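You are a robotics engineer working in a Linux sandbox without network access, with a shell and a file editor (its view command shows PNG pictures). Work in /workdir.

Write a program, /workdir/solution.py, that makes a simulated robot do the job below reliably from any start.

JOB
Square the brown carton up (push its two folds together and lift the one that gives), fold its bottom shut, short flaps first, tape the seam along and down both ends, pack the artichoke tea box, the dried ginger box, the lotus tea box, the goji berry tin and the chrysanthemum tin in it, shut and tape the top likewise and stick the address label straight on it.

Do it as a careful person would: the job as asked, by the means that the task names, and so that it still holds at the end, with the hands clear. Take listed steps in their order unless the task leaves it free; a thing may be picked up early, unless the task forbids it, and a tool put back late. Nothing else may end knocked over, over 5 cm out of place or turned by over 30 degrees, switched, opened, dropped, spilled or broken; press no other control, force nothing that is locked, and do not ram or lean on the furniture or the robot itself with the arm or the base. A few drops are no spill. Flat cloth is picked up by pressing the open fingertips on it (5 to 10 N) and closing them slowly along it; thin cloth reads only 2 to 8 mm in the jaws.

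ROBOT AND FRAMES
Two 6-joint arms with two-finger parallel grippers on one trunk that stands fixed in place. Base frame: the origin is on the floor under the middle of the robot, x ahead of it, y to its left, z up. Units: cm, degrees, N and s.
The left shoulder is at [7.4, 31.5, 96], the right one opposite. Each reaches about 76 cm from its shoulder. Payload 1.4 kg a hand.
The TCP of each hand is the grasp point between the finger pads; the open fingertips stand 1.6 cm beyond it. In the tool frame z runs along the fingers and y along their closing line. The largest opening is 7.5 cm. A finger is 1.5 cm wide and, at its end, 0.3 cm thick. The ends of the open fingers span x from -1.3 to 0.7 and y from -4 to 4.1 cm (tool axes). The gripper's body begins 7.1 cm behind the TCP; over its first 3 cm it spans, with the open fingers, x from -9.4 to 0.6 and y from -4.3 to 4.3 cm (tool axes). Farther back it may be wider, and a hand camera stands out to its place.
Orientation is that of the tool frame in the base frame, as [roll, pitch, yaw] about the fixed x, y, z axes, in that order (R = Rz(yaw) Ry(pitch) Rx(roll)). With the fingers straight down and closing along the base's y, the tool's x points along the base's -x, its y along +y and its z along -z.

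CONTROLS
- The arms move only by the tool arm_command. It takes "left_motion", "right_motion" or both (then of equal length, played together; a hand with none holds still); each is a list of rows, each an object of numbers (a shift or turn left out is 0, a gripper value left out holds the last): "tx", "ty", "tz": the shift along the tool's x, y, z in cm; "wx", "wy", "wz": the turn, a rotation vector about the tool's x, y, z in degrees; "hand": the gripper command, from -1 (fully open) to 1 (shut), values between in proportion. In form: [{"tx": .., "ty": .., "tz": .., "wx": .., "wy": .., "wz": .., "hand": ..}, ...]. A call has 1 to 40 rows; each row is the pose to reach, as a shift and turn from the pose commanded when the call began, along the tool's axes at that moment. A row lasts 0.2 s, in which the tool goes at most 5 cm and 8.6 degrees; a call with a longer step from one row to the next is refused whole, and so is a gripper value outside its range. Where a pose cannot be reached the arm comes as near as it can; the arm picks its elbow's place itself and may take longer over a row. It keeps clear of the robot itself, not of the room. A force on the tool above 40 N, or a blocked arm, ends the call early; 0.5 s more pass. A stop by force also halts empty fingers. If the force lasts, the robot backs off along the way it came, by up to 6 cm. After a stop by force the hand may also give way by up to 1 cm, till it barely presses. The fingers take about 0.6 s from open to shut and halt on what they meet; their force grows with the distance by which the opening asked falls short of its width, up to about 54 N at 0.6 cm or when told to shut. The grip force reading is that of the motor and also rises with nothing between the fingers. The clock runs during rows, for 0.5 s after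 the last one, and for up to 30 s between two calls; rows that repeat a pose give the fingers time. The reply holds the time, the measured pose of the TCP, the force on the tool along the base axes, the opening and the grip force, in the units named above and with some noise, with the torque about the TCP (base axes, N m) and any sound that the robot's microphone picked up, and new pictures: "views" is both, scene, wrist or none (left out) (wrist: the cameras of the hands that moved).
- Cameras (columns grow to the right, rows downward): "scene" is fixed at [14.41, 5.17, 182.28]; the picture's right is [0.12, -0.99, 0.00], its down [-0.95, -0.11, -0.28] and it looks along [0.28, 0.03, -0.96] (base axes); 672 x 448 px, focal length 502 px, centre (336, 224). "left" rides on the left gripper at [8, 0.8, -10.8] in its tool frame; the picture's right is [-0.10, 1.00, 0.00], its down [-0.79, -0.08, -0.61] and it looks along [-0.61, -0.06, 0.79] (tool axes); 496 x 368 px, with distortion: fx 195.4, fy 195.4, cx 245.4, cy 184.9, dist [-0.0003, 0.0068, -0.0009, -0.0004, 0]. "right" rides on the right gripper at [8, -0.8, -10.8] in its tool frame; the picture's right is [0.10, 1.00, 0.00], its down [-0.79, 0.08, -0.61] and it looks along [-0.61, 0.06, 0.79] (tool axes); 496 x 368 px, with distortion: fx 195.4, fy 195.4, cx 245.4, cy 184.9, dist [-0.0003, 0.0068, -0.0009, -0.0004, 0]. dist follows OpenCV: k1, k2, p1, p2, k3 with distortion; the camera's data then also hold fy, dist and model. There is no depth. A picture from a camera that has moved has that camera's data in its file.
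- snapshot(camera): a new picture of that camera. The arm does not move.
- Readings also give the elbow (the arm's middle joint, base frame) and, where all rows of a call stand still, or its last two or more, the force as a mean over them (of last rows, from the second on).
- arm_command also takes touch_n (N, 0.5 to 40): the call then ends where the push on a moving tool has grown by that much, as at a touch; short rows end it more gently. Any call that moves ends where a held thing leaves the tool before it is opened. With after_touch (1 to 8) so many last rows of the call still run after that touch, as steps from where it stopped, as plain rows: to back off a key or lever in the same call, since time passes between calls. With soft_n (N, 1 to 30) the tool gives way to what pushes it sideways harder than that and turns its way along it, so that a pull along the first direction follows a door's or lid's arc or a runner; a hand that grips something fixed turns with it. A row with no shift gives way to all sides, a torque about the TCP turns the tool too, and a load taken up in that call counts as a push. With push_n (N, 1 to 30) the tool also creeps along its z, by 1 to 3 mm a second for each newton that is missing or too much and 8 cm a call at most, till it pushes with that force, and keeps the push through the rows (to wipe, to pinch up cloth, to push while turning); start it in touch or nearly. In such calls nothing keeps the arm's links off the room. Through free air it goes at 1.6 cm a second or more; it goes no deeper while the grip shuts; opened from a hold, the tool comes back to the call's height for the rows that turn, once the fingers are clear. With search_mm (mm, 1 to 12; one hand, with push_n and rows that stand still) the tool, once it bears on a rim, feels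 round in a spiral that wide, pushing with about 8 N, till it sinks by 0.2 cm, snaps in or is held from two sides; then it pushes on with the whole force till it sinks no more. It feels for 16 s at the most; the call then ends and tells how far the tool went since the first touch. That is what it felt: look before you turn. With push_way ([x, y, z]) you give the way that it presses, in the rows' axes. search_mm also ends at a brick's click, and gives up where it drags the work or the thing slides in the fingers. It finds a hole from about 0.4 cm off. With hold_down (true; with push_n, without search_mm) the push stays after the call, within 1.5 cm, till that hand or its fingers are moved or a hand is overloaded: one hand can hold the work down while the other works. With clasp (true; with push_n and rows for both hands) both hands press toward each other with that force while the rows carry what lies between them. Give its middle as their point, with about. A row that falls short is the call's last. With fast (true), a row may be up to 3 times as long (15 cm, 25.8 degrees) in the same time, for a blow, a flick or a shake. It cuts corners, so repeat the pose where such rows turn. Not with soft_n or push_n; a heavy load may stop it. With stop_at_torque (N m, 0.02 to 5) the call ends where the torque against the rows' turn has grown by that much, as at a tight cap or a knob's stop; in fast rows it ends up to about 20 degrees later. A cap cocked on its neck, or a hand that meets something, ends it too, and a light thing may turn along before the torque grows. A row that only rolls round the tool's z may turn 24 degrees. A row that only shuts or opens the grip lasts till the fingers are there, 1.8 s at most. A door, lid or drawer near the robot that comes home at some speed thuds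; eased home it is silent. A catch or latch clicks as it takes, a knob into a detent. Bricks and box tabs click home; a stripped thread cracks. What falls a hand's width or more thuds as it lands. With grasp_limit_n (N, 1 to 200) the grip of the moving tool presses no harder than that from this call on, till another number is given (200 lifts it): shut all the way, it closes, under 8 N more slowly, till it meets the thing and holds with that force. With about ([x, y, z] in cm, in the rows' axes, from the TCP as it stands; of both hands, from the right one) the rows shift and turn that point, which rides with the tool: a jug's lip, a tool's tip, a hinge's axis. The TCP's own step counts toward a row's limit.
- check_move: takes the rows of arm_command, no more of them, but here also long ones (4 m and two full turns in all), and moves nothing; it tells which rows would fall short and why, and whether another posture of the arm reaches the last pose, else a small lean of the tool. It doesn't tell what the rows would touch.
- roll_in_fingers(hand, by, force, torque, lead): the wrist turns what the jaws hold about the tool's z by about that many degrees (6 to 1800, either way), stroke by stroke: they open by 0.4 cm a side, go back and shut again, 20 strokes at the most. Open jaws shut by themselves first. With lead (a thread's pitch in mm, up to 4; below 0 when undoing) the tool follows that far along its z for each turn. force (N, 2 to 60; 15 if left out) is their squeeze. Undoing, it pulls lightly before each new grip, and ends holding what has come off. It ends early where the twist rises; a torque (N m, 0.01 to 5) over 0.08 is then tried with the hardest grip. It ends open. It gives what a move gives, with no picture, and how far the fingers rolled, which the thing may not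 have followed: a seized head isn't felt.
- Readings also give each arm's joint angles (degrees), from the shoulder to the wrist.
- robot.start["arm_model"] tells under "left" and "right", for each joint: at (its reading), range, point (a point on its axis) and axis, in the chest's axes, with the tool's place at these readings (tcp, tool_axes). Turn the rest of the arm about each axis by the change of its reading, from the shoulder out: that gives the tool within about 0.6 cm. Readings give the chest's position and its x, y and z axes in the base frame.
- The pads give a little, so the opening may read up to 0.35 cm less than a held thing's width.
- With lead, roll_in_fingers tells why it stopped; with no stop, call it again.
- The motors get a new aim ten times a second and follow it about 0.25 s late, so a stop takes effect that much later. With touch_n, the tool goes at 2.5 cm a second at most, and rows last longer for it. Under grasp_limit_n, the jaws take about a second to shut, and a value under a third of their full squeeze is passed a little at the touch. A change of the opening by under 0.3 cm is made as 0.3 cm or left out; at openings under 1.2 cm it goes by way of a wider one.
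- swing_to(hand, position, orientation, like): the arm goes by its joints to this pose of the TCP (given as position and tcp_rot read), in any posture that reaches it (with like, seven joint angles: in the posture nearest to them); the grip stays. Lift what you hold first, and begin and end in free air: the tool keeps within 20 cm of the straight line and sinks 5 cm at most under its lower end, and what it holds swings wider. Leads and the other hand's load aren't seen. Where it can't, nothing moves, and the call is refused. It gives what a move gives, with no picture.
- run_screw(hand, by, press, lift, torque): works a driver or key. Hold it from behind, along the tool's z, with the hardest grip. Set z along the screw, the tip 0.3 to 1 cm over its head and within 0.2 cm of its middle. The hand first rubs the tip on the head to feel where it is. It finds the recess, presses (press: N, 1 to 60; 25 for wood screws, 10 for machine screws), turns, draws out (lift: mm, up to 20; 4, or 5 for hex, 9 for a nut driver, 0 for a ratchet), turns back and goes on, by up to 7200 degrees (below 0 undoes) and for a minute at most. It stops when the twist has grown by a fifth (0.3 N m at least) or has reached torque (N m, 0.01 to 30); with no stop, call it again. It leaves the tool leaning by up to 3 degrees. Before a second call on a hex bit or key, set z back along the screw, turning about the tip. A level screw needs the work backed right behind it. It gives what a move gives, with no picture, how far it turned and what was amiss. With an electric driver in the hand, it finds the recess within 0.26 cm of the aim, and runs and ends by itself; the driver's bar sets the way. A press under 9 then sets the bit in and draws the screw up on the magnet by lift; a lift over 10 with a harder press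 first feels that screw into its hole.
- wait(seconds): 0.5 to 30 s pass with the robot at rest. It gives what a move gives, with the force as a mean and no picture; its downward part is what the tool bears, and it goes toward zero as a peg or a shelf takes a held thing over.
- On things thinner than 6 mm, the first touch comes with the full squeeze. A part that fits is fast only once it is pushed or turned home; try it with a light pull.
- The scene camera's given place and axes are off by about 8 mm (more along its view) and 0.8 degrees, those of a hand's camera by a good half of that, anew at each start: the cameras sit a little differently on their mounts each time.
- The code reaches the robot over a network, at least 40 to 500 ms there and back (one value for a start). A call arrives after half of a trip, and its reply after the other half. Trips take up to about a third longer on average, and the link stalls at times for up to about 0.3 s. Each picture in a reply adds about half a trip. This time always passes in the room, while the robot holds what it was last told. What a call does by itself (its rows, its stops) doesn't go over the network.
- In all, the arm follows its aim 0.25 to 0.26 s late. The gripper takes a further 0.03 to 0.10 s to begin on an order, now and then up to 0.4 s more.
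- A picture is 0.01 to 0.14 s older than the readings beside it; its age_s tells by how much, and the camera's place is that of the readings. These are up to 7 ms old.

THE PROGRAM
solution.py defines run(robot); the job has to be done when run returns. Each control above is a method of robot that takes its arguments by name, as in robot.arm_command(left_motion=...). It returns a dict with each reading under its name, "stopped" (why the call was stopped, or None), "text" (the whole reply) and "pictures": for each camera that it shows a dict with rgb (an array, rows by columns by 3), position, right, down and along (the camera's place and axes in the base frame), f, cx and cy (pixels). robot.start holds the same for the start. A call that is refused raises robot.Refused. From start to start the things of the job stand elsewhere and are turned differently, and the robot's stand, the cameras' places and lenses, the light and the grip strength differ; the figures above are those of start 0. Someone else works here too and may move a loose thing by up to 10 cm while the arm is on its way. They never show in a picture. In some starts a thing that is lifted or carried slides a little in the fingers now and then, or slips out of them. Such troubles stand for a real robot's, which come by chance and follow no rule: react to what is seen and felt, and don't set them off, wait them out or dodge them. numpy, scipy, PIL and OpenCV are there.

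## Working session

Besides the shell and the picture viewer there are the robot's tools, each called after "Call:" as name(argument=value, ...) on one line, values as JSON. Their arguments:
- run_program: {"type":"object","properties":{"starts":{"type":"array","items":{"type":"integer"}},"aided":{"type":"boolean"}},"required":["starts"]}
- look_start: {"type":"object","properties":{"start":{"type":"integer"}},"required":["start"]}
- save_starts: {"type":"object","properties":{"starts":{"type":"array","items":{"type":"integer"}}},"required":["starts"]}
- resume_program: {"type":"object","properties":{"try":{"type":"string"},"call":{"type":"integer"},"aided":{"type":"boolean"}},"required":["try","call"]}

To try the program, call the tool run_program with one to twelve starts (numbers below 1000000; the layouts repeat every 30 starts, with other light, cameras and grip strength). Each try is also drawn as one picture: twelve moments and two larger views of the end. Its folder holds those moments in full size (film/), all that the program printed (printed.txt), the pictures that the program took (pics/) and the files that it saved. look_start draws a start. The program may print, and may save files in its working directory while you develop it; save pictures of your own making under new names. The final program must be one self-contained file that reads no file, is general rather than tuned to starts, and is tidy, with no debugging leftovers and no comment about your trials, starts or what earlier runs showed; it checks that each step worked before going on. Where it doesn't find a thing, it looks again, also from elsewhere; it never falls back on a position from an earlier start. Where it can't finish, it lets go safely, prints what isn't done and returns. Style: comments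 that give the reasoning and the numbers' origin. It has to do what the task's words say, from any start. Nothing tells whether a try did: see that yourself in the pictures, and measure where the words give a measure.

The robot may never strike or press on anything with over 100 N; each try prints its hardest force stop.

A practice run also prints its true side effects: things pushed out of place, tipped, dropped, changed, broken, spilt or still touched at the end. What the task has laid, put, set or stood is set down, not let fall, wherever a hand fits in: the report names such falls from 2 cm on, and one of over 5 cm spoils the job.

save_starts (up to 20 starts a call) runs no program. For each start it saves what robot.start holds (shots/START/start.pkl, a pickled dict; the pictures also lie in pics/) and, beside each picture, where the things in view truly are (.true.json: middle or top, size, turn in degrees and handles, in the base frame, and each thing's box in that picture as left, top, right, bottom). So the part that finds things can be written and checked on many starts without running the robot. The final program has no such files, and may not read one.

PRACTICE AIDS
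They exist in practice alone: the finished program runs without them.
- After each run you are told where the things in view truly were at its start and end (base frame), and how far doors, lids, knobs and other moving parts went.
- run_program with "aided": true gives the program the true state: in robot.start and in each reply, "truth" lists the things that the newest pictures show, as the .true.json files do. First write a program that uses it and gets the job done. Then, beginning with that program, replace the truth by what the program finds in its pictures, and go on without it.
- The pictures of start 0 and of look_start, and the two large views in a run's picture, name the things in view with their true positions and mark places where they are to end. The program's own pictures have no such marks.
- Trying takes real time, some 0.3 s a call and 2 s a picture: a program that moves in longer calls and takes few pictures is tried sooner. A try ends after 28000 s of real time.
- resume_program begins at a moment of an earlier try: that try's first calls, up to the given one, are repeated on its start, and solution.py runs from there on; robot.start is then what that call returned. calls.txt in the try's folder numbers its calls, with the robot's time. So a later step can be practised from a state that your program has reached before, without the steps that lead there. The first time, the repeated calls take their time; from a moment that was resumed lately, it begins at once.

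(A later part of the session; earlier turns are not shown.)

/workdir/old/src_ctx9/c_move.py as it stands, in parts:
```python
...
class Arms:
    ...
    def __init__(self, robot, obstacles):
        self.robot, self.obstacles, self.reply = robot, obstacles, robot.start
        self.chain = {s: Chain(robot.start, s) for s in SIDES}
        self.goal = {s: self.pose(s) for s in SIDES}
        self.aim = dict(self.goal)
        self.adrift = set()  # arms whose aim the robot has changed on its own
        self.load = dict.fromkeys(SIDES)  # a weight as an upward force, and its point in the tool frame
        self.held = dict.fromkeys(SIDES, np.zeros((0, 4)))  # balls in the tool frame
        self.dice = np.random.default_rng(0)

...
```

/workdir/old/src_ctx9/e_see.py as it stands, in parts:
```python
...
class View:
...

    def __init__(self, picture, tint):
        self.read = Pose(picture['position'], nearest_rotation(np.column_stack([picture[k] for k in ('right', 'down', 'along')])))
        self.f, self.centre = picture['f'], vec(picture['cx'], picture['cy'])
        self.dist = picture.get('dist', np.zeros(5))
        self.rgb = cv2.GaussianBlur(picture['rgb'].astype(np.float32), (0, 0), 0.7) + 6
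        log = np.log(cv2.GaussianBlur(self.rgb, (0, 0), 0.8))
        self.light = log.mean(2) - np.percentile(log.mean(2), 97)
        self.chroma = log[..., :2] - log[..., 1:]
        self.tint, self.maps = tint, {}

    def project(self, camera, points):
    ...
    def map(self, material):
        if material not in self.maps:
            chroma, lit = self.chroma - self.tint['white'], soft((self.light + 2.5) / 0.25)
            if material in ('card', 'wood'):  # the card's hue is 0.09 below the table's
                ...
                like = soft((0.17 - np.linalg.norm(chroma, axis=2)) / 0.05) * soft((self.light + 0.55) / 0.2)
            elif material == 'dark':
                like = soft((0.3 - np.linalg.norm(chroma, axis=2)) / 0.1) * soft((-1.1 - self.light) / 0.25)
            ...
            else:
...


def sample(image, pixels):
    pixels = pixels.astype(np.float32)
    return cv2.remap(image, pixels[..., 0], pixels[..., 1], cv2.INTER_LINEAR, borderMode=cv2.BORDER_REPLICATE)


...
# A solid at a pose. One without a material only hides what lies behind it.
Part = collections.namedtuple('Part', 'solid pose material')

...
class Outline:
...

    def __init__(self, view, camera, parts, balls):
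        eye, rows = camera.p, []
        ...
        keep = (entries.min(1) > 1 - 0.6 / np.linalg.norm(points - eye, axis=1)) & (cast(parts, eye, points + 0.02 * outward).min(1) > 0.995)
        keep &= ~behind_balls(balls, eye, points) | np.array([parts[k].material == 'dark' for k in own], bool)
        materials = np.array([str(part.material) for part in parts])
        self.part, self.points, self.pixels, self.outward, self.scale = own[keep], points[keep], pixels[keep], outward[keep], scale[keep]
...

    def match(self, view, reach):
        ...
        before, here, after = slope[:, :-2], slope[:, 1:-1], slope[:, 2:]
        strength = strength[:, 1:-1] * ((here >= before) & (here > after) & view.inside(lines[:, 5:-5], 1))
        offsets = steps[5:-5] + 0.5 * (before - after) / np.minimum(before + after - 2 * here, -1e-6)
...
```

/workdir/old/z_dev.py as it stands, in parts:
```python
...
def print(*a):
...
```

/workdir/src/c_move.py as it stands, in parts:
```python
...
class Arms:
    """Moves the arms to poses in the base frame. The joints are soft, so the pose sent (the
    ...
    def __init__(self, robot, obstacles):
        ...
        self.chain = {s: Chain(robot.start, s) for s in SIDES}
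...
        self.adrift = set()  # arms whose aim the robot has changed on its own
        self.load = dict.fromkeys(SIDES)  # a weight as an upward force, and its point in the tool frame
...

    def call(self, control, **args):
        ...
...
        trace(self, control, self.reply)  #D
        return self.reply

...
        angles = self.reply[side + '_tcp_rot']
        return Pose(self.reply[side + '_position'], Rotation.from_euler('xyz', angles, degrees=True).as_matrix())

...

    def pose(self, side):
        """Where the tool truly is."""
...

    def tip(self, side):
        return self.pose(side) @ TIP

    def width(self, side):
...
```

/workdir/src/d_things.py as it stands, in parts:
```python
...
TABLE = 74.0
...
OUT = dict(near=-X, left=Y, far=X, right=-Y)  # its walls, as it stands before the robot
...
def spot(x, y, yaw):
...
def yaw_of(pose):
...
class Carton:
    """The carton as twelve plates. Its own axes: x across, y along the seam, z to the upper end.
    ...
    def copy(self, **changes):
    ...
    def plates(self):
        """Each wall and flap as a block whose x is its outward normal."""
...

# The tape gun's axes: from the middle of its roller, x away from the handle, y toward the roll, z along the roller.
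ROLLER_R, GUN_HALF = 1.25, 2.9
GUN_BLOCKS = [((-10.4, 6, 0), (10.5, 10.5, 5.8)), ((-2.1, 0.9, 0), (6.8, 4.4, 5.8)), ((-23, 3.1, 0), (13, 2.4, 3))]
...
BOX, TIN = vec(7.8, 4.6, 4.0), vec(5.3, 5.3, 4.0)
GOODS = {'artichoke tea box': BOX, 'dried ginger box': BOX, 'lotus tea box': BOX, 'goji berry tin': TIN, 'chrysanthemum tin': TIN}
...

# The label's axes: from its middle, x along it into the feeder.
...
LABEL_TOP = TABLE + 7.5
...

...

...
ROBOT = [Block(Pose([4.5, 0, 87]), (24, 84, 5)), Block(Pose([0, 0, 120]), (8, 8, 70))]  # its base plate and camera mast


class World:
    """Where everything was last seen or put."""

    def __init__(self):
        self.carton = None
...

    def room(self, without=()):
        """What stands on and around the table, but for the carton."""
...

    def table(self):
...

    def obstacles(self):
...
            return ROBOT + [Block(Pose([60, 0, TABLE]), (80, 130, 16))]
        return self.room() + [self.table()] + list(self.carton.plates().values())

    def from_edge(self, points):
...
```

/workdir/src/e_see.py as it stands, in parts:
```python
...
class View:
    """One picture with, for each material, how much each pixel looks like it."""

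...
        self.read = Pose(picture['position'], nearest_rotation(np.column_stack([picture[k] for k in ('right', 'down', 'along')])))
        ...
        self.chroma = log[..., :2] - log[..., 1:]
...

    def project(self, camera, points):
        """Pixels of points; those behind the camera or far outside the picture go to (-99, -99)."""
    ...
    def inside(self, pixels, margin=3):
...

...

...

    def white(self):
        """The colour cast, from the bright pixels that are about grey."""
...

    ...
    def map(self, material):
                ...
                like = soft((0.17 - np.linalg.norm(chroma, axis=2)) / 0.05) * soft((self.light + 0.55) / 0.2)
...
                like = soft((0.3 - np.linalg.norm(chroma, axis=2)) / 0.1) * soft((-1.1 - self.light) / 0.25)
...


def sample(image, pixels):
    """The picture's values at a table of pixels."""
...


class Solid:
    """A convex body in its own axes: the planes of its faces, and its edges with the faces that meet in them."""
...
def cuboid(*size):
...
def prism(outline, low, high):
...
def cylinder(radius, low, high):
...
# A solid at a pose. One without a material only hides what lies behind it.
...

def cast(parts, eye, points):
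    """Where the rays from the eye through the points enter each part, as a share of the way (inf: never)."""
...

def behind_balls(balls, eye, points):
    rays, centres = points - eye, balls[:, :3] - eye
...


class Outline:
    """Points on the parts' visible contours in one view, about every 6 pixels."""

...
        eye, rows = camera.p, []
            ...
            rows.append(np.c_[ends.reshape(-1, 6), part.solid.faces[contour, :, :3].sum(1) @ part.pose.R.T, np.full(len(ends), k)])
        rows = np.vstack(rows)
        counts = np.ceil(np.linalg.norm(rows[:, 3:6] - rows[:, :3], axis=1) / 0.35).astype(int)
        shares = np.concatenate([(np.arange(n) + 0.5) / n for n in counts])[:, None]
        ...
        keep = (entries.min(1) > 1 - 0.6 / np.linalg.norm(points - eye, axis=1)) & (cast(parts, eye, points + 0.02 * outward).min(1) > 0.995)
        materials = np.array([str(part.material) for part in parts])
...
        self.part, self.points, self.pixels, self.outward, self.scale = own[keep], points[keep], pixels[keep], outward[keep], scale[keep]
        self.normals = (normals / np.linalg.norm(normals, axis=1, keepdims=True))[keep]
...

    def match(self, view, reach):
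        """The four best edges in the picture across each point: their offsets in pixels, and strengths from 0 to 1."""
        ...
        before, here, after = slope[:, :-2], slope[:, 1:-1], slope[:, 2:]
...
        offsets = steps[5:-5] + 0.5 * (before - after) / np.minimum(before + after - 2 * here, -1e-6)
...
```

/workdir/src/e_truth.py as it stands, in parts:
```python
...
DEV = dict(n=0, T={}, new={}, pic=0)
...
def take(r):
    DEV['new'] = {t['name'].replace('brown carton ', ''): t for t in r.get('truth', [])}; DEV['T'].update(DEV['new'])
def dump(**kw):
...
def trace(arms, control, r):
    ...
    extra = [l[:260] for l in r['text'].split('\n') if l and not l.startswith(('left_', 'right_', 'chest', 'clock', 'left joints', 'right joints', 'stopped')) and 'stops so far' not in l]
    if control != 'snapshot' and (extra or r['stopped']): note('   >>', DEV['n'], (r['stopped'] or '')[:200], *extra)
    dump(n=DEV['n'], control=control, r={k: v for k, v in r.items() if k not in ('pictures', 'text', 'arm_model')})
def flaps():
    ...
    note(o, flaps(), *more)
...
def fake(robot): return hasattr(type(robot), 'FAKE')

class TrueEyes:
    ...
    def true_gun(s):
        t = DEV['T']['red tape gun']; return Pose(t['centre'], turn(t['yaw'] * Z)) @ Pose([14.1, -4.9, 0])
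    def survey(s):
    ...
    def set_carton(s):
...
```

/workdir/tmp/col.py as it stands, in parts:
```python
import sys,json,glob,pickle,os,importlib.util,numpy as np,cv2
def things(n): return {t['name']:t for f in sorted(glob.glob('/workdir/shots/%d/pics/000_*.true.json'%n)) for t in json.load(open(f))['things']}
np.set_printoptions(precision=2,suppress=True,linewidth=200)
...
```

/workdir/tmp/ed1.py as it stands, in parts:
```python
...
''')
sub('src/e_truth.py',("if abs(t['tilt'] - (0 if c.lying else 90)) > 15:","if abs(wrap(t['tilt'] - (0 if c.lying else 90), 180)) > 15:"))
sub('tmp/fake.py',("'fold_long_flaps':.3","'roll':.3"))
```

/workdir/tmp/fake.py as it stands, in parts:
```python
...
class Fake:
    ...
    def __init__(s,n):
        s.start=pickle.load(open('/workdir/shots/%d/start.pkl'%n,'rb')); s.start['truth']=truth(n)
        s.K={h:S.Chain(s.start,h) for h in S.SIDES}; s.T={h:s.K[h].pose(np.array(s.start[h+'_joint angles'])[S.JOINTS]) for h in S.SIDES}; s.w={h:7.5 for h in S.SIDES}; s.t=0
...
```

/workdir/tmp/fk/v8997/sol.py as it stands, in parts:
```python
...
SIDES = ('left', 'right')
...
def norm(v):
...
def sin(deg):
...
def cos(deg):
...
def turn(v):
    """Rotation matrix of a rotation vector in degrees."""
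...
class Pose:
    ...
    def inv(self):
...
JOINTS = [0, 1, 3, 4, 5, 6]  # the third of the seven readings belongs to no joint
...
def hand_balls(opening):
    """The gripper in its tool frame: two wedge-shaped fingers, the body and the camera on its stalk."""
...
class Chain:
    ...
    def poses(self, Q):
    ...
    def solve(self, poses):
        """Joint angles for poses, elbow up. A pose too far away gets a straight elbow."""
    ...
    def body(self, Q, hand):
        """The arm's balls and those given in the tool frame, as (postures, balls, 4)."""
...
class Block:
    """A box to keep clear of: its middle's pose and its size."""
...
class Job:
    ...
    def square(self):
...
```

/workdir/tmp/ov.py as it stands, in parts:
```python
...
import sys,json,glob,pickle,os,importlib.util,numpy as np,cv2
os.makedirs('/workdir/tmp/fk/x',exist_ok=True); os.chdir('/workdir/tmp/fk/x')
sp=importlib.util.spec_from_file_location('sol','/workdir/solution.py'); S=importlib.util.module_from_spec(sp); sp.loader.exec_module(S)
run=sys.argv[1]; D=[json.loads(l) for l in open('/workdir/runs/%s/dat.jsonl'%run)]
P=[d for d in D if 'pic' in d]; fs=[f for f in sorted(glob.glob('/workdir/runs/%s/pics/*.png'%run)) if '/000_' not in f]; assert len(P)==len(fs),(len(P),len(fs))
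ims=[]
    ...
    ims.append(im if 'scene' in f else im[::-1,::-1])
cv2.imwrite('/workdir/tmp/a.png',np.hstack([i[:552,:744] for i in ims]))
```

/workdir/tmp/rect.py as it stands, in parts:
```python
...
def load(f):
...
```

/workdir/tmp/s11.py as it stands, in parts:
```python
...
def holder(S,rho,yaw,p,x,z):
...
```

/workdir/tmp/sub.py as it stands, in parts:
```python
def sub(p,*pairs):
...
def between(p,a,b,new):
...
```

```bash
cd /workdir && cp -r src old/src_ctx9 && python3 - <<'E'
import sys; sys.path.insert(0,'tmp')
from sub import *
between('d_things.py',"# The label's axes",None,'''# The label's axes: from its middle, x along it into the feeder.
LABEL = vec(11.4, 7.6, 0.04)
LABEL_TOP = TABLE + 7.5
FEEDER, FEEDER_PLACE = vec(11.8, 12, 7.5), Pose([2.6, 0, -3.75])

# The table's axes start at its near left corner, and the instruction board's under the middle of its foot.
TABLE_OUTLINE = [(0, 0), (0, -84), (32, -104), (60, -104), (60, 0)]
BOARD, BOARD_LEAN = vec(0.3, 42.5, 30), Pose(R=turn(17 * Y)) @ Pose(15 * Z)

# What to keep clear of, as (pose, size) in each thing's axes. With the table go the ornament on it and the water cooler beside it.
BLOCKS = {'table': [(Pose([50, -15, 6]), (18, 20, 14)), (Pose([50, 20, 6]), (45, 34, 90))],
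          'instruction board': [(BOARD_LEAN + X, BOARD + [1.7, 0.5, 2])],
          'tape gun': [(Pose(middle), size) for middle, size in GUN_BLOCKS],
          'label feeder': [(Pose(), FEEDER)],
          'address label': [(Pose(), LABEL + 0.4 * Z)],
          **{name: [(Pose(), size)] for name, size in GOODS.items()}}
ROBOT = [Block(Pose([4.5, 0, 87]), (24, 84, 5)), Block(Pose([0, 0, 120]), (8, 8, 70))]  # its base plate and camera mast


class World:
    """Where everything was last seen or put."""

    def __init__(self):
        self.carton = None
        self.places = {}  # of the other things, by name
        self.holder = {}  # the hand that holds a thing; its place is then in that tool's frame

    def room(self, without=()):
        """What stands on and around the table, but for the carton."""
        return ROBOT + [Block(place @ pose, size) for name, place in self.places.items()
                        if name not in without and name not in self.holder for pose, size in BLOCKS[name]]

    def table(self):
        return Block(self.places['table'] @ Pose([30, -52, -2]), (60, 104, 4))

    def obstacles(self):
        if not self.carton:  # nothing is known yet, but nothing on the table is higher than this
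            return ROBOT + [Block(Pose([60, 0, TABLE]), (80, 130, 16))]
        return self.room() + [self.table()] + list(self.carton.plates().values())

    def from_edge(self, points):
        """How far points lie inside the table's near edge and its cut right corner."""
        x, y, _ = np.moveaxis(self.places['table'].inv() @ points[..., :3], -1, 0)
        return np.minimum(x, (y + 84) * cos(32) + x * sin(32))
''')
sub('c_move.py',
("        self.goal = {s: self.pose(s) for s in SIDES}\n        self.aim = dict(self.goal)\n",
 "        self.fault = {s: np.zeros(6) for s in SIDES}  # what the joints' readings are off by; the cameras find it\n        self.read = {s: self.reading(s) for s in SIDES}\n        self.goal, self.aim = dict(self.read), dict(self.read)\n"),
("        trace(self, control, self.reply)  #D\n","        self.read = {s: self.reading(s) for s in SIDES}\n        trace(self, control, self.reply)  #D\n"),
("    def pose(self, side):\n","    def reading(self, side):\n"),
("    def tip(self, side):","""    def error(self, side, q):
        return self.fault[side]

    def pose(self, side):
        \"\"\"Where the tool truly is.\"\"\"
        chain, q = self.chain[side], np.array(self.reply[side + '_joint angles'])[JOINTS]
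        read, true = chain.poses([q, q + self.error(side, q)])
        return true @ read.inv() @ self.read[side]

    def tip(self, side):"""))
between('e_see.py','def behind_balls','class Outline','''def behind_balls(balls, eye, points):
    rays, centres = points - eye, balls[:, :3] - eye
    along = rays / np.linalg.norm(rays, axis=1, keepdims=True) @ centres.T
    return (((centres ** 2).sum(1) - along ** 2 < balls[:, 3] ** 2) & (along > 0)).any(1)


''')
sub('e_see.py',
("def __init__(self, view, camera, parts, balls):","def __init__(self, view, camera, parts):"),
("        keep &= ~behind_balls(balls, eye, points) | np.array([parts[k].material == 'dark' for k in own], bool)\n",""),
("        materials = np.array([str(part.material) for part in parts])\n","        materials = np.array([str(part.material) for part in parts])\n        keep &= (materials[own] == 'finger') | view.free(pixels)\n"),
("strength = strength[:, 1:-1] * ((here >= before) & (here > after) & view.inside(lines[:, 5:-5], 1))",
 "free = view.inside(lines[:, 5:-5], 1) & (view.free(lines[:, 5:-5]) | (self.material == 'finger')[:, None])\n        strength = strength[:, 1:-1] * ((here >= before) & (here > after) & free)"),
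("elif material == 'dark':","elif material in ('dark', 'finger'):"),
("        self.tint, self.maps = tint, {}\n","        self.name, self.tint, self.maps = name, tint, {}\n        self.hidden = np.zeros((math.ceil(log.shape[0] / 6), math.ceil(log.shape[1] / 6)), bool)  # by the arms, in cells of 6 pixels\n"),
("def __init__(self, picture, tint):","def __init__(self, name, picture, tint):"),
("    def white(self):","""    def hide(self, camera, balls, parts):
        rows, columns = np.indices(self.hidden.shape) * 6 + 2.5
        flat = (np.c_[columns.ravel(), rows.ravel()] - self.centre) / self.f
        points = camera @ np.c_[flat * (1 - self.dist[1] * (flat ** 2).sum(1, keepdims=True) ** 2), np.ones(len(flat))]
        hidden = behind_balls(balls, camera.p, points) | np.isfinite(cast(parts, camera.p, points).min(1))
        self.hidden = cv2.dilate(hidden.reshape(self.hidden.shape).astype(np.uint8), np.ones((3, 3))) > 0

    def free(self, pixels):
        cells = np.clip(pixels // 6, 0, np.array(self.hidden.shape[::-1]) - 1).astype(int)
        return ~self.hidden[cells[..., 1], cells[..., 0]]

    def white(self):"""),
("    pixels = pixels.astype(np.float32)\n    return cv2.remap(image, pixels[..., 0], pixels[..., 1], cv2.INTER_LINEAR, borderMode=cv2.BORDER_REPLICATE)",
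 "    \"\"\"The picture's values at a table of pixels.\"\"\"\n    return cv2.remap(image, pixels.astype(np.float32), None, cv2.INTER_LINEAR, borderMode=cv2.BORDER_REPLICATE)"),
("Part = collections.namedtuple('Part', 'solid pose material')","Part = collections.namedtuple('Part', 'solid pose material owner', defaults=[None])"),
("        rows = np.vstack(rows)\n","        rows = np.vstack(rows)\n"),
)
E
cat > src/e_fit.py <<'E'


# ---------------------------------------------------------------- finding things, and the arms' own errors

CAMERAS = ('scene', *SIDES)
GOODS_COLOURS = dict(zip(GOODS, ('green', 'orange', 'pink', 'red', 'yellow')))
SHAPES = {
    'table': [Part(prism(TABLE_OUTLINE, -2.5, 0), Pose(), 'wood')],
    'instruction board': [Part(cuboid(*BOARD), BOARD_LEAN, 'white')],
    'tape gun': [Part(cylinder(3.8, -0.05, 0.05), Pose([-10.4, 6, 2.5]), 'red'), Part(cylinder(5.25, -2.4, 2.4), Pose([-10.4, 6, 0]), 'orange'),
                 Part(cuboid(13, 2.3, 2.6), Pose([-22.9, 3.1, 0]), 'red'), Part(cuboid(6.8, 4.4, 5.4), Pose([-2.1, 0.9, 0]), None)],
    'label feeder': [Part(cuboid(*FEEDER - 0.2 * Z), Pose(), 'dark')],
    'address label': [Part(cuboid(*LABEL), Pose(), 'white')],
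    **{name: [Part(cuboid(*BOX) if size is BOX else cylinder(TIN[0] / 2, -2, 2), Pose(), GOODS_COLOURS[name])] for name, size in GOODS.items()}}
# The pointed end of a finger, from its inner face, and the rest of the hand, which hides what lies behind it.
FINGER = [(0.3, 0, 1.5), (0.6, 0.3, -4), (-4.2, 0.3, -4), (0.6, 2.2, -4)]
FINGERS = {sign: Solid(np.array(FINGER) * [1, sign, 1]) for sign in (1, -1)}
PALM = Part(cuboid(10.2, 11, 14), Pose([-4.3, 0, -10.8]), None)


def moved(pose, by):
    """A pose shifted (cm) and turned about its own origin (degrees)."""
    return Pose(pose.p + by[:3], turn(by[3:6]) @ pose.R)


def on_table(shift, yaw, lift=0):
    """A doubt of a thing that stands on something."""
    return vec(shift, shift, lift, 0, 0, yaw)


class Eyes:
    """Fits the outlines of known shapes to the pictures. One Kalman filter estimates all at once: the things'
    places, how each camera sits on its mount, and what the joints' readings are off by. A hand's camera
    sees its own fingers, so it ties the true fingertips to the things."""

    def __init__(self, robot, arms, world):
        self.robot, self.arms, self.world = robot, arms, world
        self.tint = {name: {} for name in CAMERAS}
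        self.mount = {s: arms.read[s].inv() @ View(s, robot.start['pictures'][s], None).read for s in SIDES}
        self.skew = {name: np.zeros(6) for name in CAMERAS}
        self.slots, self.cov = {}, np.zeros((0, 0))
        self.views, self.seen = [], {}
        self.doubt('scene', (0.8, 0.8, 1.6, 0.8, 0.8, 0.8))
        for side in SIDES:
            self.doubt(side, (0.4, 0.4, 0.9, 0.5, 0.5, 0.5))
            self.doubt(side + ' arm', (0.8, 0.8, 0.8, 2, 2, 2))

    # ------------------------------------------------------------ what is estimated

    def doubt(self, name, sigma, anew=False):
        """Add to the uncertainty of something, or start it anew."""
        if name not in self.slots:
            self.slots[name] = len(self.cov) + np.arange(len(sigma))
            self.cov = np.pad(self.cov, (0, len(sigma)))
        slot = self.slots[name]
        if anew:
            self.cov[slot], self.cov[:, slot] = 0, 0
        self.cov[slot, slot] += np.square(sigma)

    def nudge(self, name, by):
        if name in CAMERAS:
            self.skew[name] = self.skew[name] + by
        elif name.endswith(' arm'):
            self.arms.fault[name[:-4]] = self.arms.fault[name[:-4]] + by
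        elif name == 'carton':  # as any thing, and then its shear and its upper flaps
            carton = self.world.carton
            carton.place, carton.shear = moved(carton.place, by), carton.shear + by[6]
            for wall, angle in zip(OUT, by[7:]):
                carton.flaps['upper', wall] += angle
        elif name in self.world.places:
            self.world.places[name] = moved(self.world.places[name], by)

    def parts(self, name):
        world = self.world
        if name == 'carton':
            return [Part(cuboid(*2 * plate.half), plate.pose, 'card', name) for plate in world.carton.plates().values()] if world.carton else []
        if name in SIDES:
            place, half = self.arms.pose(name), self.arms.width(name) / 2
            shapes = [Part(solid, Pose(sign * half * Y), 'finger') for sign, solid in FINGERS.items()] + [PALM]
        else:
            place, shapes = world.places[name], SHAPES[name]
            place = self.arms.pose(world.holder[name]) @ place if name in world.holder else place
        return [Part(part.solid, place @ part.pose, part.material, name) for part in shapes]

    def camera(self, view):
        nominal = view.read if view.name == 'scene' else self.arms.pose(view.name) @ self.mount[view.name]
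        return nominal @ moved(Pose(), self.skew[view.name])

    def everything(self, view):
        """Only a hand's own camera is near enough to make out its fingers."""
        return [part for name in ['carton', *self.world.places] + [view.name] * (view.name in SIDES) for part in self.parts(name)]

    # ------------------------------------------------------------ fitting

    def take(self, *cameras):
        arms, self.views = self.arms, []
        for name in cameras:
            reply = self.robot.snapshot(camera=name)
            trace(self.arms, 'snapshot', reply); dump(pic=name, n=DEV['n'], tag='', expect=expected(self.world))  #D
            view = View(name, reply['pictures'][name], self.tint[name])
            if name in SIDES:  # the arm may have crept since its last reading
                arms.read[name] = view.read @ self.mount[name].inv()
            if not view.tint:
                self.learn_tint(view)
            self.views.append(view)
        return self.views

    def learn_tint(self, view):
        """The camera's colour cast, and the hue of the table, which is most of the brown in front of the robot."""
        view.tint['white'] = view.white()
        grid = np.array([[(x, y, TABLE) for x in range(32, 80)] for y in range(-40, 40)])
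        pixels = view.project(view.read, grid)
        hue, depth = (sample(image, pixels)[view.inside(pixels)] for image in view.hue())
        view.tint['wood'] = float(np.percentile(hue[(depth > 0.4) & (abs(hue - 0.47) < 0.2)], 60))

    def hide_arms(self, view):
        arms, camera = self.arms, self.camera(view)
        balls = np.vstack([arms.chain[s].body(arms.chain[s].solve([arms.pose(s)]), hand_balls(arms.width(s)))[0] for s in SIDES if s != view.name])
        view.hide(camera, balls, [part for s in SIDES for part in self.parts(s)])

    def rates(self, view):
        """How fast each part moves past the camera with each number of the filter, as a twist about the base's origin."""
        def frames(name):
            owners = {name, name[:-4], *(held for held, side in self.world.holder.items() if name == side + ' arm')}
            return [self.camera(view)] + [part.pose for owner in present if owner in owners for part in self.parts(owner)], owners

        parts = self.everything(view)
        present, rates = list(dict.fromkeys(part.owner for part in parts)), np.zeros((len(parts), 6, len(self.cov)))
        for name, slot in self.slots.items():
            before, owners = frames(name)
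            for k in np.flatnonzero(self.cov[slot, slot]):
                step = 0.01 * np.eye(len(slot))[k]
                self.nudge(name, step)
                after, _ = frames(name)
                self.nudge(name, -step)
                spins = np.array([b.R @ a.R.T for a, b in zip(before, after)])[:, [2, 0, 1], [1, 2, 0]]
                twists = np.c_[[b.p - a.p for a, b in zip(before, after)] - np.cross(spins, [a.p for a in before]), spins] / 0.01
                rates[[part.owner in owners for part in parts], :, slot[k]] = twists[1:]
                rates[:, :, slot[k]] -= twists[0]
        return rates

    def measure(self, view, rates, reach):
        """For each point of the outlines: how it moves with the filter's numbers, the edges near it, and how much it counts."""
        self.hide_arms(view)
        parts = self.everything(view)
        outline = Outline(view, self.camera(view), parts)
        lever = np.c_[outline.outward, np.cross(outline.points, outline.outward)] * outline.scale[:, None]
        noise = np.hypot(0.7, 0.1 * outline.scale)  # pixels: the picture's, and a millimetre of the shapes'
        worth = 1 / (2 + np.bincount(outline.part)[outline.part] / 12)  # the points of one part err alike
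        owners = np.array([part.owner for part in parts])[outline.part]
        return (np.einsum('ni,nij->nj', lever, rates[outline.part]), *outline.match(view, reach), noise, worth, owners, outline.inner)

    def fit(self, views, reaches=(26, 9, 4)):
        """Each point takes the edge that suits best, first loosely and then ever more strictly."""
        rates, total = [self.rates(view) for view in views], np.zeros(len(self.cov))
        for reach in reaches:
            slopes, offsets, strengths, noise, worth, owners, inner = map(
                np.concatenate, zip(*[self.measure(view, rate, reach) for view, rate in zip(views, rates)]))
            spread = np.minimum(((slopes @ self.cov) * slopes).sum(1), (reach / 2.2) ** 2)
            step = np.zeros(len(total))
            for loose in (1, 1, 0.6, 0.35, 0.2, 0.1, 0.05, 0, 0):
                variance = noise ** 2 + loose * spread
                chances = strengths * np.exp(-(offsets - (slopes @ step)[:, None]) ** 2 / (3 * variance[:, None]))
                shares = chances / (0.12 + chances.sum(1, keepdims=True)) * (worth / variance)[:, None]
                gain = np.linalg.solve(np.eye(len(total)) + self.cov @ (slopes.T * shares.sum(1) @ slopes), self.cov)
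                step = gain @ (slopes.T @ ((shares * offsets).sum(1) + shares.sum(1) * (slopes @ total))) - total
            total += step
            for name, slot in self.slots.items():
                self.nudge(name, step[slot])
        self.cov = (gain + gain.T) / 2
        self.seen = {name: (chances.max(1)[(owners == name) & ~inner].sum(), ((owners == name) & ~inner).sum()) for name in set(owners)}

    def quality(self, name):
        """The share of a thing's outline that the last fit found, marked down where little of it is in view."""
        found, points = self.seen.get(name, (0, 0))
        return found / (points + 4)

    def search(self, views, name, shifts, changes):
        """Move a thing to where its material lies within its outline and not beyond. Tries each change at each shift."""
        anchor, best = self.parts(name)[0].pose.p, (-1, None)
        for change in changes:
            self.nudge(name, change)
            parts = self.parts(name)
            ways = shifts + (anchor - parts[0].pose.p) * (name != 'carton')
            scores, count = np.zeros(len(ways)), 1
            for view in views:
                camera = self.camera(view)
                outline = Outline(view, camera, parts, everywhere=True)
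                outer = np.flatnonzero(~outline.inner)
                outer = outer[::len(outer) // 50 + 1]
                for material in set(outline.material[outer]):
                    pick = outer[outline.material[outer] == material]
                    within, beyond = (view.project(camera, ways[:, None] + outline.points[pick] + gap * outline.outward[pick]) for gap in (-0.8, 0.8))
                    clear = view.inside(within) & view.inside(beyond) & view.free(within) & view.free(beyond)
                    scores += ((sample(view.map(material), within) - sample(view.map(material), beyond)) * clear).sum(1)
                count += len(outer)
            self.nudge(name, -change)
            if scores.max() / count > best[0]:
                best = scores.max() / count, change + np.pad(ways[scores.argmax()], (0, len(change) - 3))
        self.nudge(name, best[1])
        return best[0]


def grid(span_x, span_y, step=1.0):
    return np.array([(x, y, 0) for x in np.arange(-span_x, span_x + 0.01, step) for y in np.arange(-span_y, span_y + 0.01, step)])


def turns(angles, size=6):
    return np.outer(angles, np.eye(size)[5])
E
python3 - <<'E'
import sys; sys.path.insert(0,'/workdir/tmp')
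from sub import *
sub('e_see.py',("def __init__(self, view, camera, parts):","def __init__(self, view, camera, parts, everywhere=False):"),
("keep &= (materials[own] == 'finger') | view.free(pixels)","keep &= (materials[own] == 'finger') | view.free(pixels) | everywhere"))
sub('e_truth.py',("def fake(robot)","def expected(w):\n    w = w.carton; return w and dict(p=w.place.p, yaw=yaw_of(w.place), lying=w.lying, shear=w.shear, flaps=list(w.flaps.values()))\ndef fake(robot)"))
E
cat > mk.sh <<'E'
#!/bin/bash
# mk.sh [extra files]: development build
cd /workdir; cat src/a_geom.py src/b_arm.py src/c_move.py src/d_things.py src/e_see.py src/e_fit.py src/e_truth.py src/f_poses.py src/g_job.py "$@" src/z_dev.py > ${OUT:-solution.py}
E
cat > tmp/vis.py <<'E'
"""offline harness for the vision: load build, replay pictures, draw"""
import sys,json,glob,pickle,os,importlib.util,subprocess,time,numpy as np,cv2
d='/workdir/tmp/fk/v%d'%os.getpid(); os.makedirs(d,exist_ok=True); os.chdir(d)
subprocess.run('OUT=%s/sol.py /workdir/mk.sh /dev/null'%d,shell=True)
sp=importlib.util.spec_from_file_location('sol',d+'/sol.py'); S=importlib.util.module_from_spec(sp); sp.loader.exec_module(S)
import atexit,shutil; atexit.register(lambda: shutil.rmtree(d,ignore_errors=True))
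Pose,vec,X,Y,Z,f1=S.Pose,S.vec,S.X,S.Y,S.Z,S.f1
def picture(f):
    p={k:np.array(v) if isinstance(v,list) else v for k,v in json.load(open(f[:-4]+'.json')).items()}; p['rgb']=cv2.imread(f)[:,:,::-1].copy(); p['file']=f; return p
class Stub:
    def __init__(s,start): s.start=start; s.pics=dict(start['pictures'])
    def snapshot(s,camera): return dict(pictures={camera:s.pics[camera]},text='',stopped=None)
def setup(start):
    r=Stub(start); w=S.World(); a=S.Arms(r,w.obstacles); return r,w,a,S.Eyes(r,a,w)
def shot(n):
    st=pickle.load(open('/workdir/shots/%d/start.pkl'%n,'rb'))
    T={t['name']:t for f in sorted(glob.glob('/workdir/shots/%d/pics/000_*.true.json'%n)) for t in json.load(open(f))['things']}
    return st,T
def true_places(T):
    P={}
    for k,t in T.items():
        if 'yaw' not in t or 'centre' not in t: continue
        p=Pose(t['centre'],S.turn(t['yaw']*Z))
        if k=='red tape gun': P['tape gun']=p@Pose([14.1,-4.9,0])
        elif k in S.GOODS: P[k]=p
        elif k in('address label','label feeder'): P[k]=p@Pose(R=S.turn(90*Z))
    return P
def draw(eyes,view,scale=1.5,reach=6):
    im=cv2.resize(np.clip(view.rgb-6,0,255).astype(np.uint8)[:,:,::-1],None,fx=scale,fy=scale,interpolation=cv2.INTER_CUBIC)
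    eyes.hide_arms(view); o=S.Outline(view,eyes.camera(view),eyes.everything(view)); off,st=o.match(view,reach)
    ch=(st*np.exp(-off**2/(3*(.7**2+(.1*o.scale[:,None])**2)))).max(1)
    for p,c,inner in zip(o.pixels,ch,o.inner):
        cv2.circle(im,tuple(map(int,((p+.5)*scale-.5)*4)),5,((0,255,0) if c>.25 else (255,255,0) if inner else (0,0,255)),-1,cv2.LINE_AA,2)
    return im if view.name=='scene' else im[::-1,::-1]
def montage(ims,cols,out='/workdir/tmp/a.png'):
    h,w=np.max([i.shape[:2] for i in ims],0); M=np.zeros((-(-len(ims)//cols)*h,cols*w,3),np.uint8)
    for k,i in enumerate(ims): M[k//cols*h:k//cols*h+i.shape[0],k%cols*w:k%cols*w+i.shape[1]]=i
    cv2.imwrite(out,M)
def looks(run):
    """yields (reply, {camera: picture}, expect, truth seen now, all truth, step, tag)"""
    D=[json.loads(l) for l in open('/workdir/runs/%s/dat.jsonl'%run)]
    fs=iter([f for f in sorted(glob.glob('/workdir/runs/%s/pics/*.png'%run)) if '/000_' not in f])
    reply,pics,now,T,step=None,{},{},{},0
    for d in D+[dict(control='end',r={})]:
        if 'step' in d: nstep=d['step']
        elif 'pic' in d: pics[d['pic']]=next(fs); expect=d['expect']; tag=d['tag']; step=nstep
        elif 'control' in d:
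            if d['control']!='snapshot':
                if pics: yield reply,pics,expect,now,dict(T),step,tag
                reply,pics,now=d['r'],{},{}
            new={t['name']:t for t in d['r'].get('truth',[])}; T.update(new)
            if d['control']=='snapshot': now.update(new)
def run_start(run):
    n=int(run.split('start')[1]); st,T=shot(n%30); return st,T
def carton_of(e):
    c=S.Carton(S.spot(*e['p'][:2],e['yaw']),e['lying'],e['shear']); c.flaps=dict(zip(c.flaps,e['flaps'])); return c
def true_carton(expect,now,T):
    class W: pass
    s=S.TrueEyes.__new__(S.TrueEyes); s.world=W(); s.world.carton=carton_of(expect) if expect else S.Carton(S.spot(42,-6,0))
    S.DEV['T']={k.replace('brown carton ',''):v for k,v in T.items()}; S.DEV['new']={k.replace('brown carton ',''):v for k,v in now.items()}
    s.set_carton(); return s.world.carton
def set_reply(a,reply): a.reply=reply; a.read={s:a.reading(s) for s in S.SIDES}
E
cat > tmp/v1.py <<'E'
exec(open('/workdir/tmp/vis.py').read())
run=sys.argv[1]; st,T0=run_start(run); r,w,a,e=setup(st)
reply,pics,expect,now,T,step,tag=next(looks(run)); set_reply(a,reply); r.pics={k:picture(f) for k,f in pics.items()}
w.places.update(true_places(T)); w.carton=true_carton(None,now,T)
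w.places['table']=S.spot(*(np.round((w.places['tape gun'].p[:2]-[34.4,14.9])/5)*5+[30,48]),0); w.places['instruction board']=w.places['table']@Pose([38,-54.7,0])
V=e.take('scene','left','right'); print(e.tint)
for v in V:
    t=time.time(); e.fit([v]); print(v.name,'%.2f s'%(time.time()-t),f1(e.skew[v.name]),f1(a.fault.get(v.name,[])),{k[:8]:'%.2f/%d'%(e.quality(k),e.seen[k][1]) for k in e.seen})
ims=[draw(e,v,2 if v.name=='scene' else 1.4) for v in V]
cv2.imwrite('/workdir/tmp/a.png',np.vstack([ims[0][:700],np.hstack(ims[1:])[:,:1344]]))
E
python3 tmp/v1.py 026_start0
```

```text
{'scene': {'white': array([0.0017345 , 0.00843143], dtype=float32), 'wood': 0.4386250674724579}, 'left': {'white': array([-0.00772285,  0.00344253], dtype=float32), 'wood': 0.43935275077819824}, 'right': {'white': array([0.01839399, 0.02132702], dtype=float32), 'wood': 0.42828071117401123}}
scene 0.33 s (-0.4 1.1 -0.4 0.1 0.0 0.0) () {'goji ber': '0.34/14', 'label fe': '0.54/34', 'tape gun': '0.64/45', 'address ': '0.76/29', 'instruct': '0.21/107', 'dried gi': '0.56/20', 'artichok': '0.43/20', 'carton': '0.49/157', 'table': '0.37/158', 'chrysant': '0.57/14', 'lotus te': '0.65/21'}
left 0.37 s (0.1 -0.4 -0.9 -0.2 0.1 0.2) (0.3 -1.0 -0.2 0.2 -1.9 -1.3) {'left': '0.54/25', 'goji ber': '0.41/11', 'label fe': '0.18/10', 'tape gun': '0.60/86', 'address ': '0.09/8', 'instruct': '0.06/11', 'dried gi': '0.48/14', 'artichok': '0.46/12', 'carton': '0.40/65', 'table': '0.34/94', 'chrysant': '0.38/11', 'lotus te': '0.60/24'}
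right 0.29 s (-0.0 -0.2 0.3 -0.2 -0.2 -0.3) (0.4 -1.0 0.3 -0.2 -1.5 -0.7) {'right': '0.52/30', 'goji ber': '0.36/8', 'label fe': '0.30/36', 'tape gun': '0.35/24', 'address ': '0.69/22', 'instruct': '0.00/9', 'dried gi': '0.41/6', 'artichok': '0.26/3', 'carton': '0.37/79', 'table': '0.24/108', 'chrysant': '0.30/9', 'lotus te': '0.29/8'}
```

View /workdir/tmp/a.png

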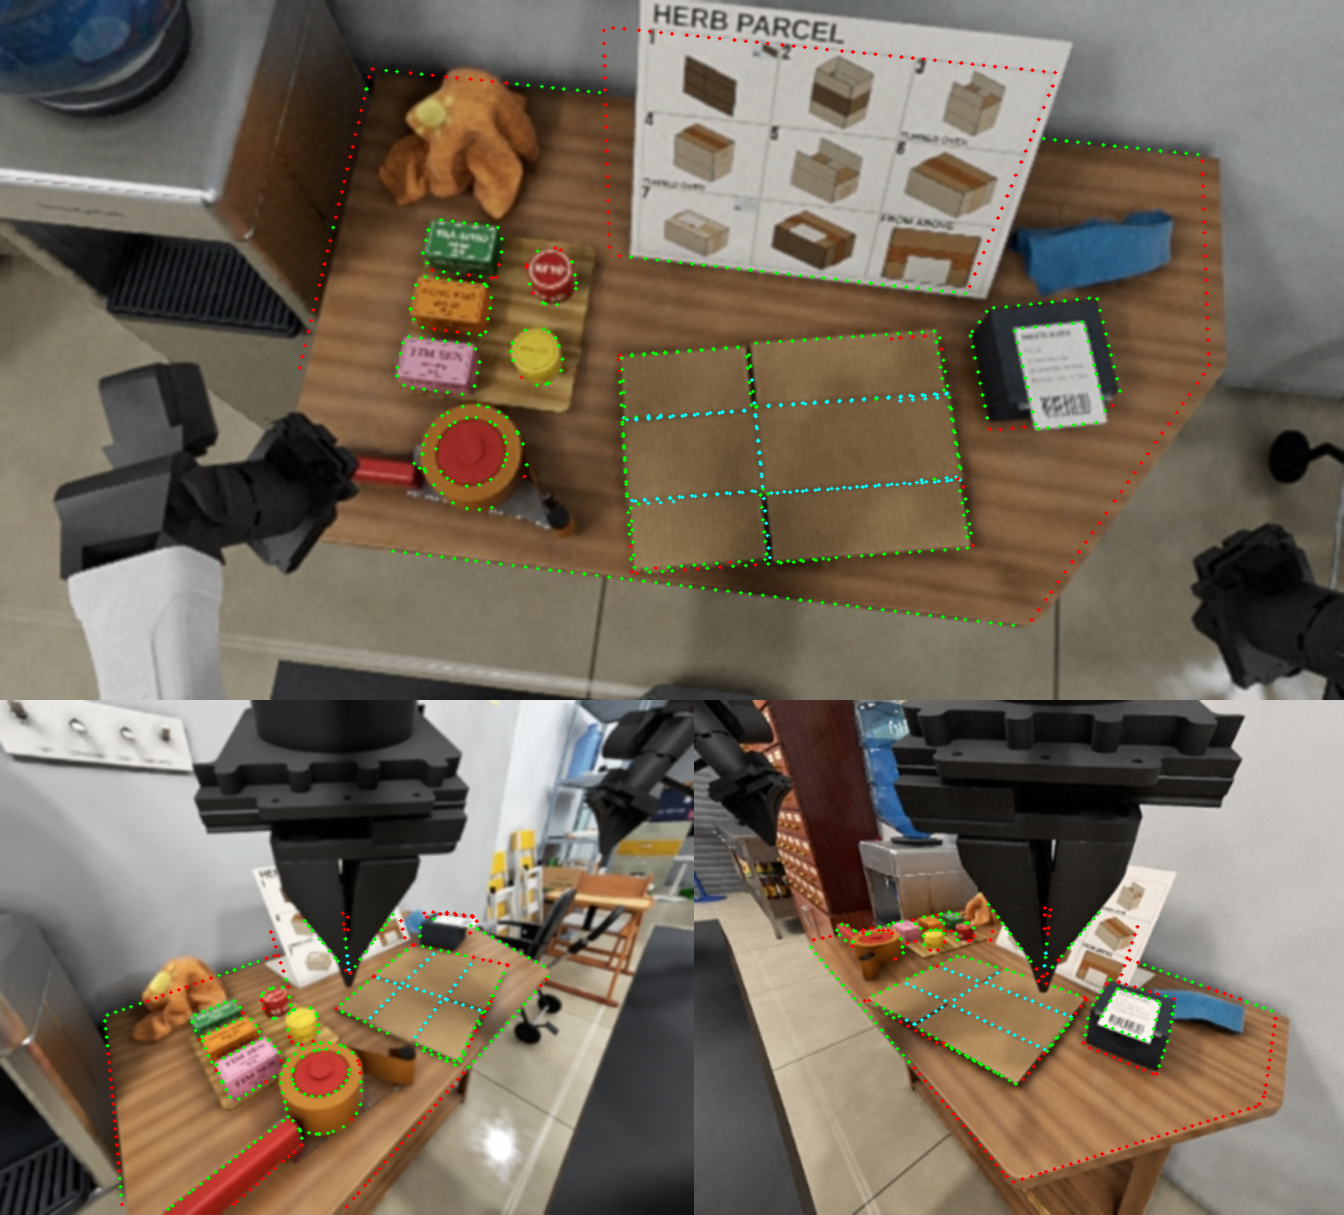

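```bash
cd /workdir && cat > tmp/cal.py <<'E'
exec(open('/workdir/tmp/vis.py').read())
import itertools
box=lambda size,pose=Pose(): pose@np.array(list(itertools.product(*[(-s/2,s/2) for s in size])))
cyl=lambda r,lo,hi,x=0,y=0: np.array([(x+1.006*r*S.cos(a),y+1.006*r*S.sin(a),z) for a in range(0,360,15) for z in(lo,hi)])
M={ 'table':(lambda n,cx,r,f,t:[np.array([(x,y,z) for x,y in [(0,0),(0,-n),(cx,-r),(f,-r),(f,0)] for z in(-t,0)])],[84.5,32,104.5,60,2.5]),
 'instruction board':(lambda w,h,l:[box((.3,w,h),Pose(R=S.turn(l*Y))@Pose(h/2*Z))],[42,33,17]),
 'tape gun':(lambda rh,zh,rr,zt,zb,x,y,h0,h1,hy,hw,hh:[cyl(rh,zh-.1,zh,x,y),cyl(rr,zb,zt,x,y),box((h1-h0,hw,hh),Pose([(h0+h1)/2,hy,0])),box((6.8,4.4,5.4),Pose([-2.1,.9,0]))],[3.8,2.55,5.25,2.4,-2.4,-10.4,6,-29.4,-16.4,3.1,2.3,2.6]),
 'label feeder':(lambda x0,x1,w,t:[box((x1-x0,w,t+3.75),Pose([(x0+x1)/2,0,(t-3.75)/2]))],[-5.9,5.9,12,3.55]),
 'finger':(lambda tx,tz,ty,fx,oy,rx,iy:[np.array([(tx,ty,tz),(fx,iy,-4),(rx,iy,-4),(fx,oy,-4)])*[1,s,1] for s in(1,-1)],[.3,1.5,0,.6,2.2,-4.2,.3])}
try: 
    for k,v in json.load(open('/workdir/tmp/cal.json')).items(): M[k]=(M[k][0],v)
except FileNotFoundError: pass
def install():
    for k,(f,p) in M.items():
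        if k=='finger': S.FINGERS=dict(zip((1,-1),map(S.Solid,f(*p))))
        else: S.SHAPES[k]=[S.Part(S.Solid(c),Pose(),o.material) for c,o in zip(f(*p),S.SHAPES[k])]
cases=[]
for n in range(0,30,2):
    st,T=shot(n); cases.append((n,st,None,st['pictures'],T))
for run in '026_start0 026_start17 026_start18 026_start2 026_start21 026_start29 026_start7 027_start1 027_start24'.split():
    st,_=run_start(run); reply,pics,expect,now,T,step,tag=next(looks(run)); cases.append((run,st,reply,{k:picture(f) for k,f in pics.items()},T))
for it in range(int(sys.argv[1])):
    install(); A={k:[] for k in M}; rel=[]
    for n,st,reply,pics,T in cases:
        r,w,a,e=setup(st); r.pics=pics
        if reply: set_reply(a,reply)
        w.places.update(true_places(T))
        if 'tape gun' not in w.places or 'brown carton' not in T: continue
        w.carton=true_carton(None,{},T); w.carton.shear=2; w.carton.place=S.spot(*(vec(*T['brown carton']['centre'])+S.turn((T['brown carton']['yaw']+90)*Z)@(-7.5*Y))[:2],T['brown carton']['yaw']+90); w.carton.flaps=dict.fromkeys(w.carton.flaps,0.)
        t0=S.spot(*(np.round((w.places['tape gun'].p[:2]-[34.4,14.9])/5)*5+[30,47.5]),0); w.places['table']=t0; w.places['instruction board']=t0@Pose([38,-56.2,0])
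        e.doubt('table',S.on_table(.7,.5)); e.doubt('instruction board',S.on_table(1.5,2))
        try: V=e.take('scene','left','right')
        except IndexError: continue
        e.fit(V[:1]); e.fit(V[1:]); e.fit(V,(6,4))
        b=t0.inv()@w.places['instruction board']; t=t0.inv()@w.places['table']; rel.append([*t.p[:2],S.yaw_of(t),*b.p[:2],S.yaw_of(b),*e.skew['left'],*e.skew['right']])
        for v in V:
            P=e.everything(v); o=S.Outline(v,e.camera(v),P); off,stn=o.match(v,10); sg=np.hypot(1.5,(.25 if it>1 else .6)*o.scale)
            ch=stn*np.exp(-off**2/(2*sg[:,None]**2)); res=np.take_along_axis(off,ch.argmax(1)[:,None],1)[:,0]; ch=ch.max(1)
            for j,part in enumerate(P):
                k='finger' if part.material=='finger' else part.owner
                if k not in M: continue
                i=[q for q,pp in enumerate(P) if pp.owner==part.owner].index(j); f,p=M[k]; C=f(*p)[i]
                dC=np.array([(f(*(np.array(p)+1e-3*d))[i]-C)/1e-3 for d in np.eye(len(p))])
                for q in np.flatnonzero((o.part==j)&(ch>.15)&~o.inner):
                    x=part.pose.inv()@o.points[q]; E=part.solid.ends; dv=E[:,1]-E[:,0]; tt=np.clip(((x-E[:,0])*dv).sum(1)/(dv**2).sum(1),0,1); m=np.linalg.norm(E[:,0]+tt[:,None]*dv-x,axis=1).argmin()
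                    ia,ib=[np.linalg.norm(C-E[m,u],axis=1).argmin() for u in(0,1)]
                    A[k].append(np.r_[((1-tt[m])*dC[:,ia]+tt[m]*dC[:,ib])@(part.pose.R.T@o.outward[q])*o.scale[q],res[q]]*np.sqrt(ch[q])/np.hypot(.7,.1*o.scale[q]))
    for k,(f,p) in M.items():
        B=np.array(A[k]); d=np.linalg.solve(B[:,:-1].T@B[:,:-1]+np.eye(len(p))*(300 if k=='finger' else 30),B[:,:-1].T@B[:,-1]); M[k]=(f,list(np.array(p)+1.3*d)); print(it,k,len(B),np.round(M[k][1],2),'rms %.2f'%np.sqrt(np.mean(B[:,-1]**2)))
    print(' rel',np.round(np.median(rel,0),2),'\n sd ',np.round(np.std(rel,0),2),flush=True)
json.dump({k:v[1] for k,v in M.items()},open('/workdir/tmp/cal.json','w'))
E
time python3 tmp/cal.py 5 2>&1 | tail -22
```

```text
3 table 4675 [ 84.28  32.4  105.19  59.87   2.69] rms 0.44
3 instruction board 1606 [42.05 30.75 26.62] rms 0.64
3 tape gun 1992 [  3.81   2.37   5.34   2.45  -2.43 -10.54   5.86 -29.47 -16.54   3.09   1.96   2.8 ] rms 0.43
3 label feeder 773 [-5.02  5.68 11.82  3.56] rms 0.33
3 finger 1032 [ 1.09  1.55 -0.2   0.73  1.88 -4.29 -0.19] rms 0.59
 rel [ -0.11  -0.02  -0.07  37.84 -55.05  -0.14   0.    -0.25  -0.2   -0.07  -0.03  -0.09   0.11  -0.17  -0.34  -0.21   0.07  -0.03] 
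 sd  [0.06 0.06 0.07 0.75 1.2  2.67 0.28 0.37 0.58 0.3  0.23 0.26 0.25 0.21 0.59 0.2  0.16 0.22]
4 table 4676 [ 84.3   32.39 105.22  59.86   2.69] rms 0.45
4 instruction board 1657 [42.11 30.6  27.56] rms 0.49
4 tape gun 2004 [  3.81   2.37   5.34   2.46  -2.44 -10.55   5.86 -29.49 -16.56   3.09   1.96   2.78] rms 0.43
4 label feeder 779 [-5.01  5.68 11.83  3.56] rms 0.32
4 finger 1003 [ 1.13  1.49 -0.23  0.82  1.81 -4.28 -0.23] rms 0.56
 rel [ -0.14  -0.01  -0.06  37.82 -55.02  -0.1   -0.02  -0.26  -0.15  -0.09   0.01  -0.04   0.12  -0.17  -0.32  -0.19   0.06  -0.04] 
 sd  [0.09 0.06 0.08 0.76 1.14 2.68 0.28 0.35 0.55 0.31 0.23 0.27 0.25 0.19 0.6  0.24 0.16 0.21]
Exception ignored in atexit callback <function <lambda> at 0x7fc2bd53b600>:
Traceback (most recent call last):
  File "<string>", line 6, in <lambda>
TypeError: lstat: path should be string, bytes or os.PathLike, not ndarray
real	1m57.162s
user	3m24.158s
sys	0m1.479s
```

```bash
cd /workdir && sed -i 's/atexit.register(lambda: shutil.rmtree(d,ignore_errors=True))/atexit.register(shutil.rmtree,d,True)/; 1a import os; os.environ["OMP_NUM_THREADS"]=os.environ["OPENBLAS_NUM_THREADS"]="1"' tmp/vis.py && cat > tmp/v2.py <<'E'
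src=open('/workdir/tmp/cal.py').read(); exec(src[:src.index('for it in range')]); install()
ims=[]
for n,st,reply,pics,T in [cases[0],cases[3],cases[15],cases[16]]:
    r,w,a,e=setup(st); r.pics=pics
    if reply: set_reply(a,reply)
    V=e.take('left','right')
    for v in V:
        e.fit([v],(12,6,4)); print(n,v.name,f1(e.skew[v.name]),e.quality(v.name))
        ims.append(draw(e,v,2)[230:480,330:680])
montage(ims,4)
E
python3 tmp/v2.py
```

```text
0 left (-0.0 -0.1 -0.7 0.0 -0.0 -0.1) 0.6094808085247161
0 right (0.0 0.1 0.6 -0.0 0.0 0.0) 0.718550890211653
6 left (0.0 -0.1 -0.3 0.0 0.0 0.1) 0.5776715800092808
6 right (0.0 -0.3 -0.0 0.1 0.1 0.2) 0.5276285674729739
026_start0 left (0.0 -0.3 -0.2 0.1 0.0 0.0) 0.6009548363013494
026_start0 right (0.0 0.0 -0.0 -0.0 -0.0 -0.0) 0.5659198285380601
026_start17 left (0.2 -0.3 -0.2 0.1 0.1 -0.0) 0.5526346975455801
026_start17 right (0.2 -0.1 -0.1 0.0 0.0 -0.0) 0.6164151934096908
```

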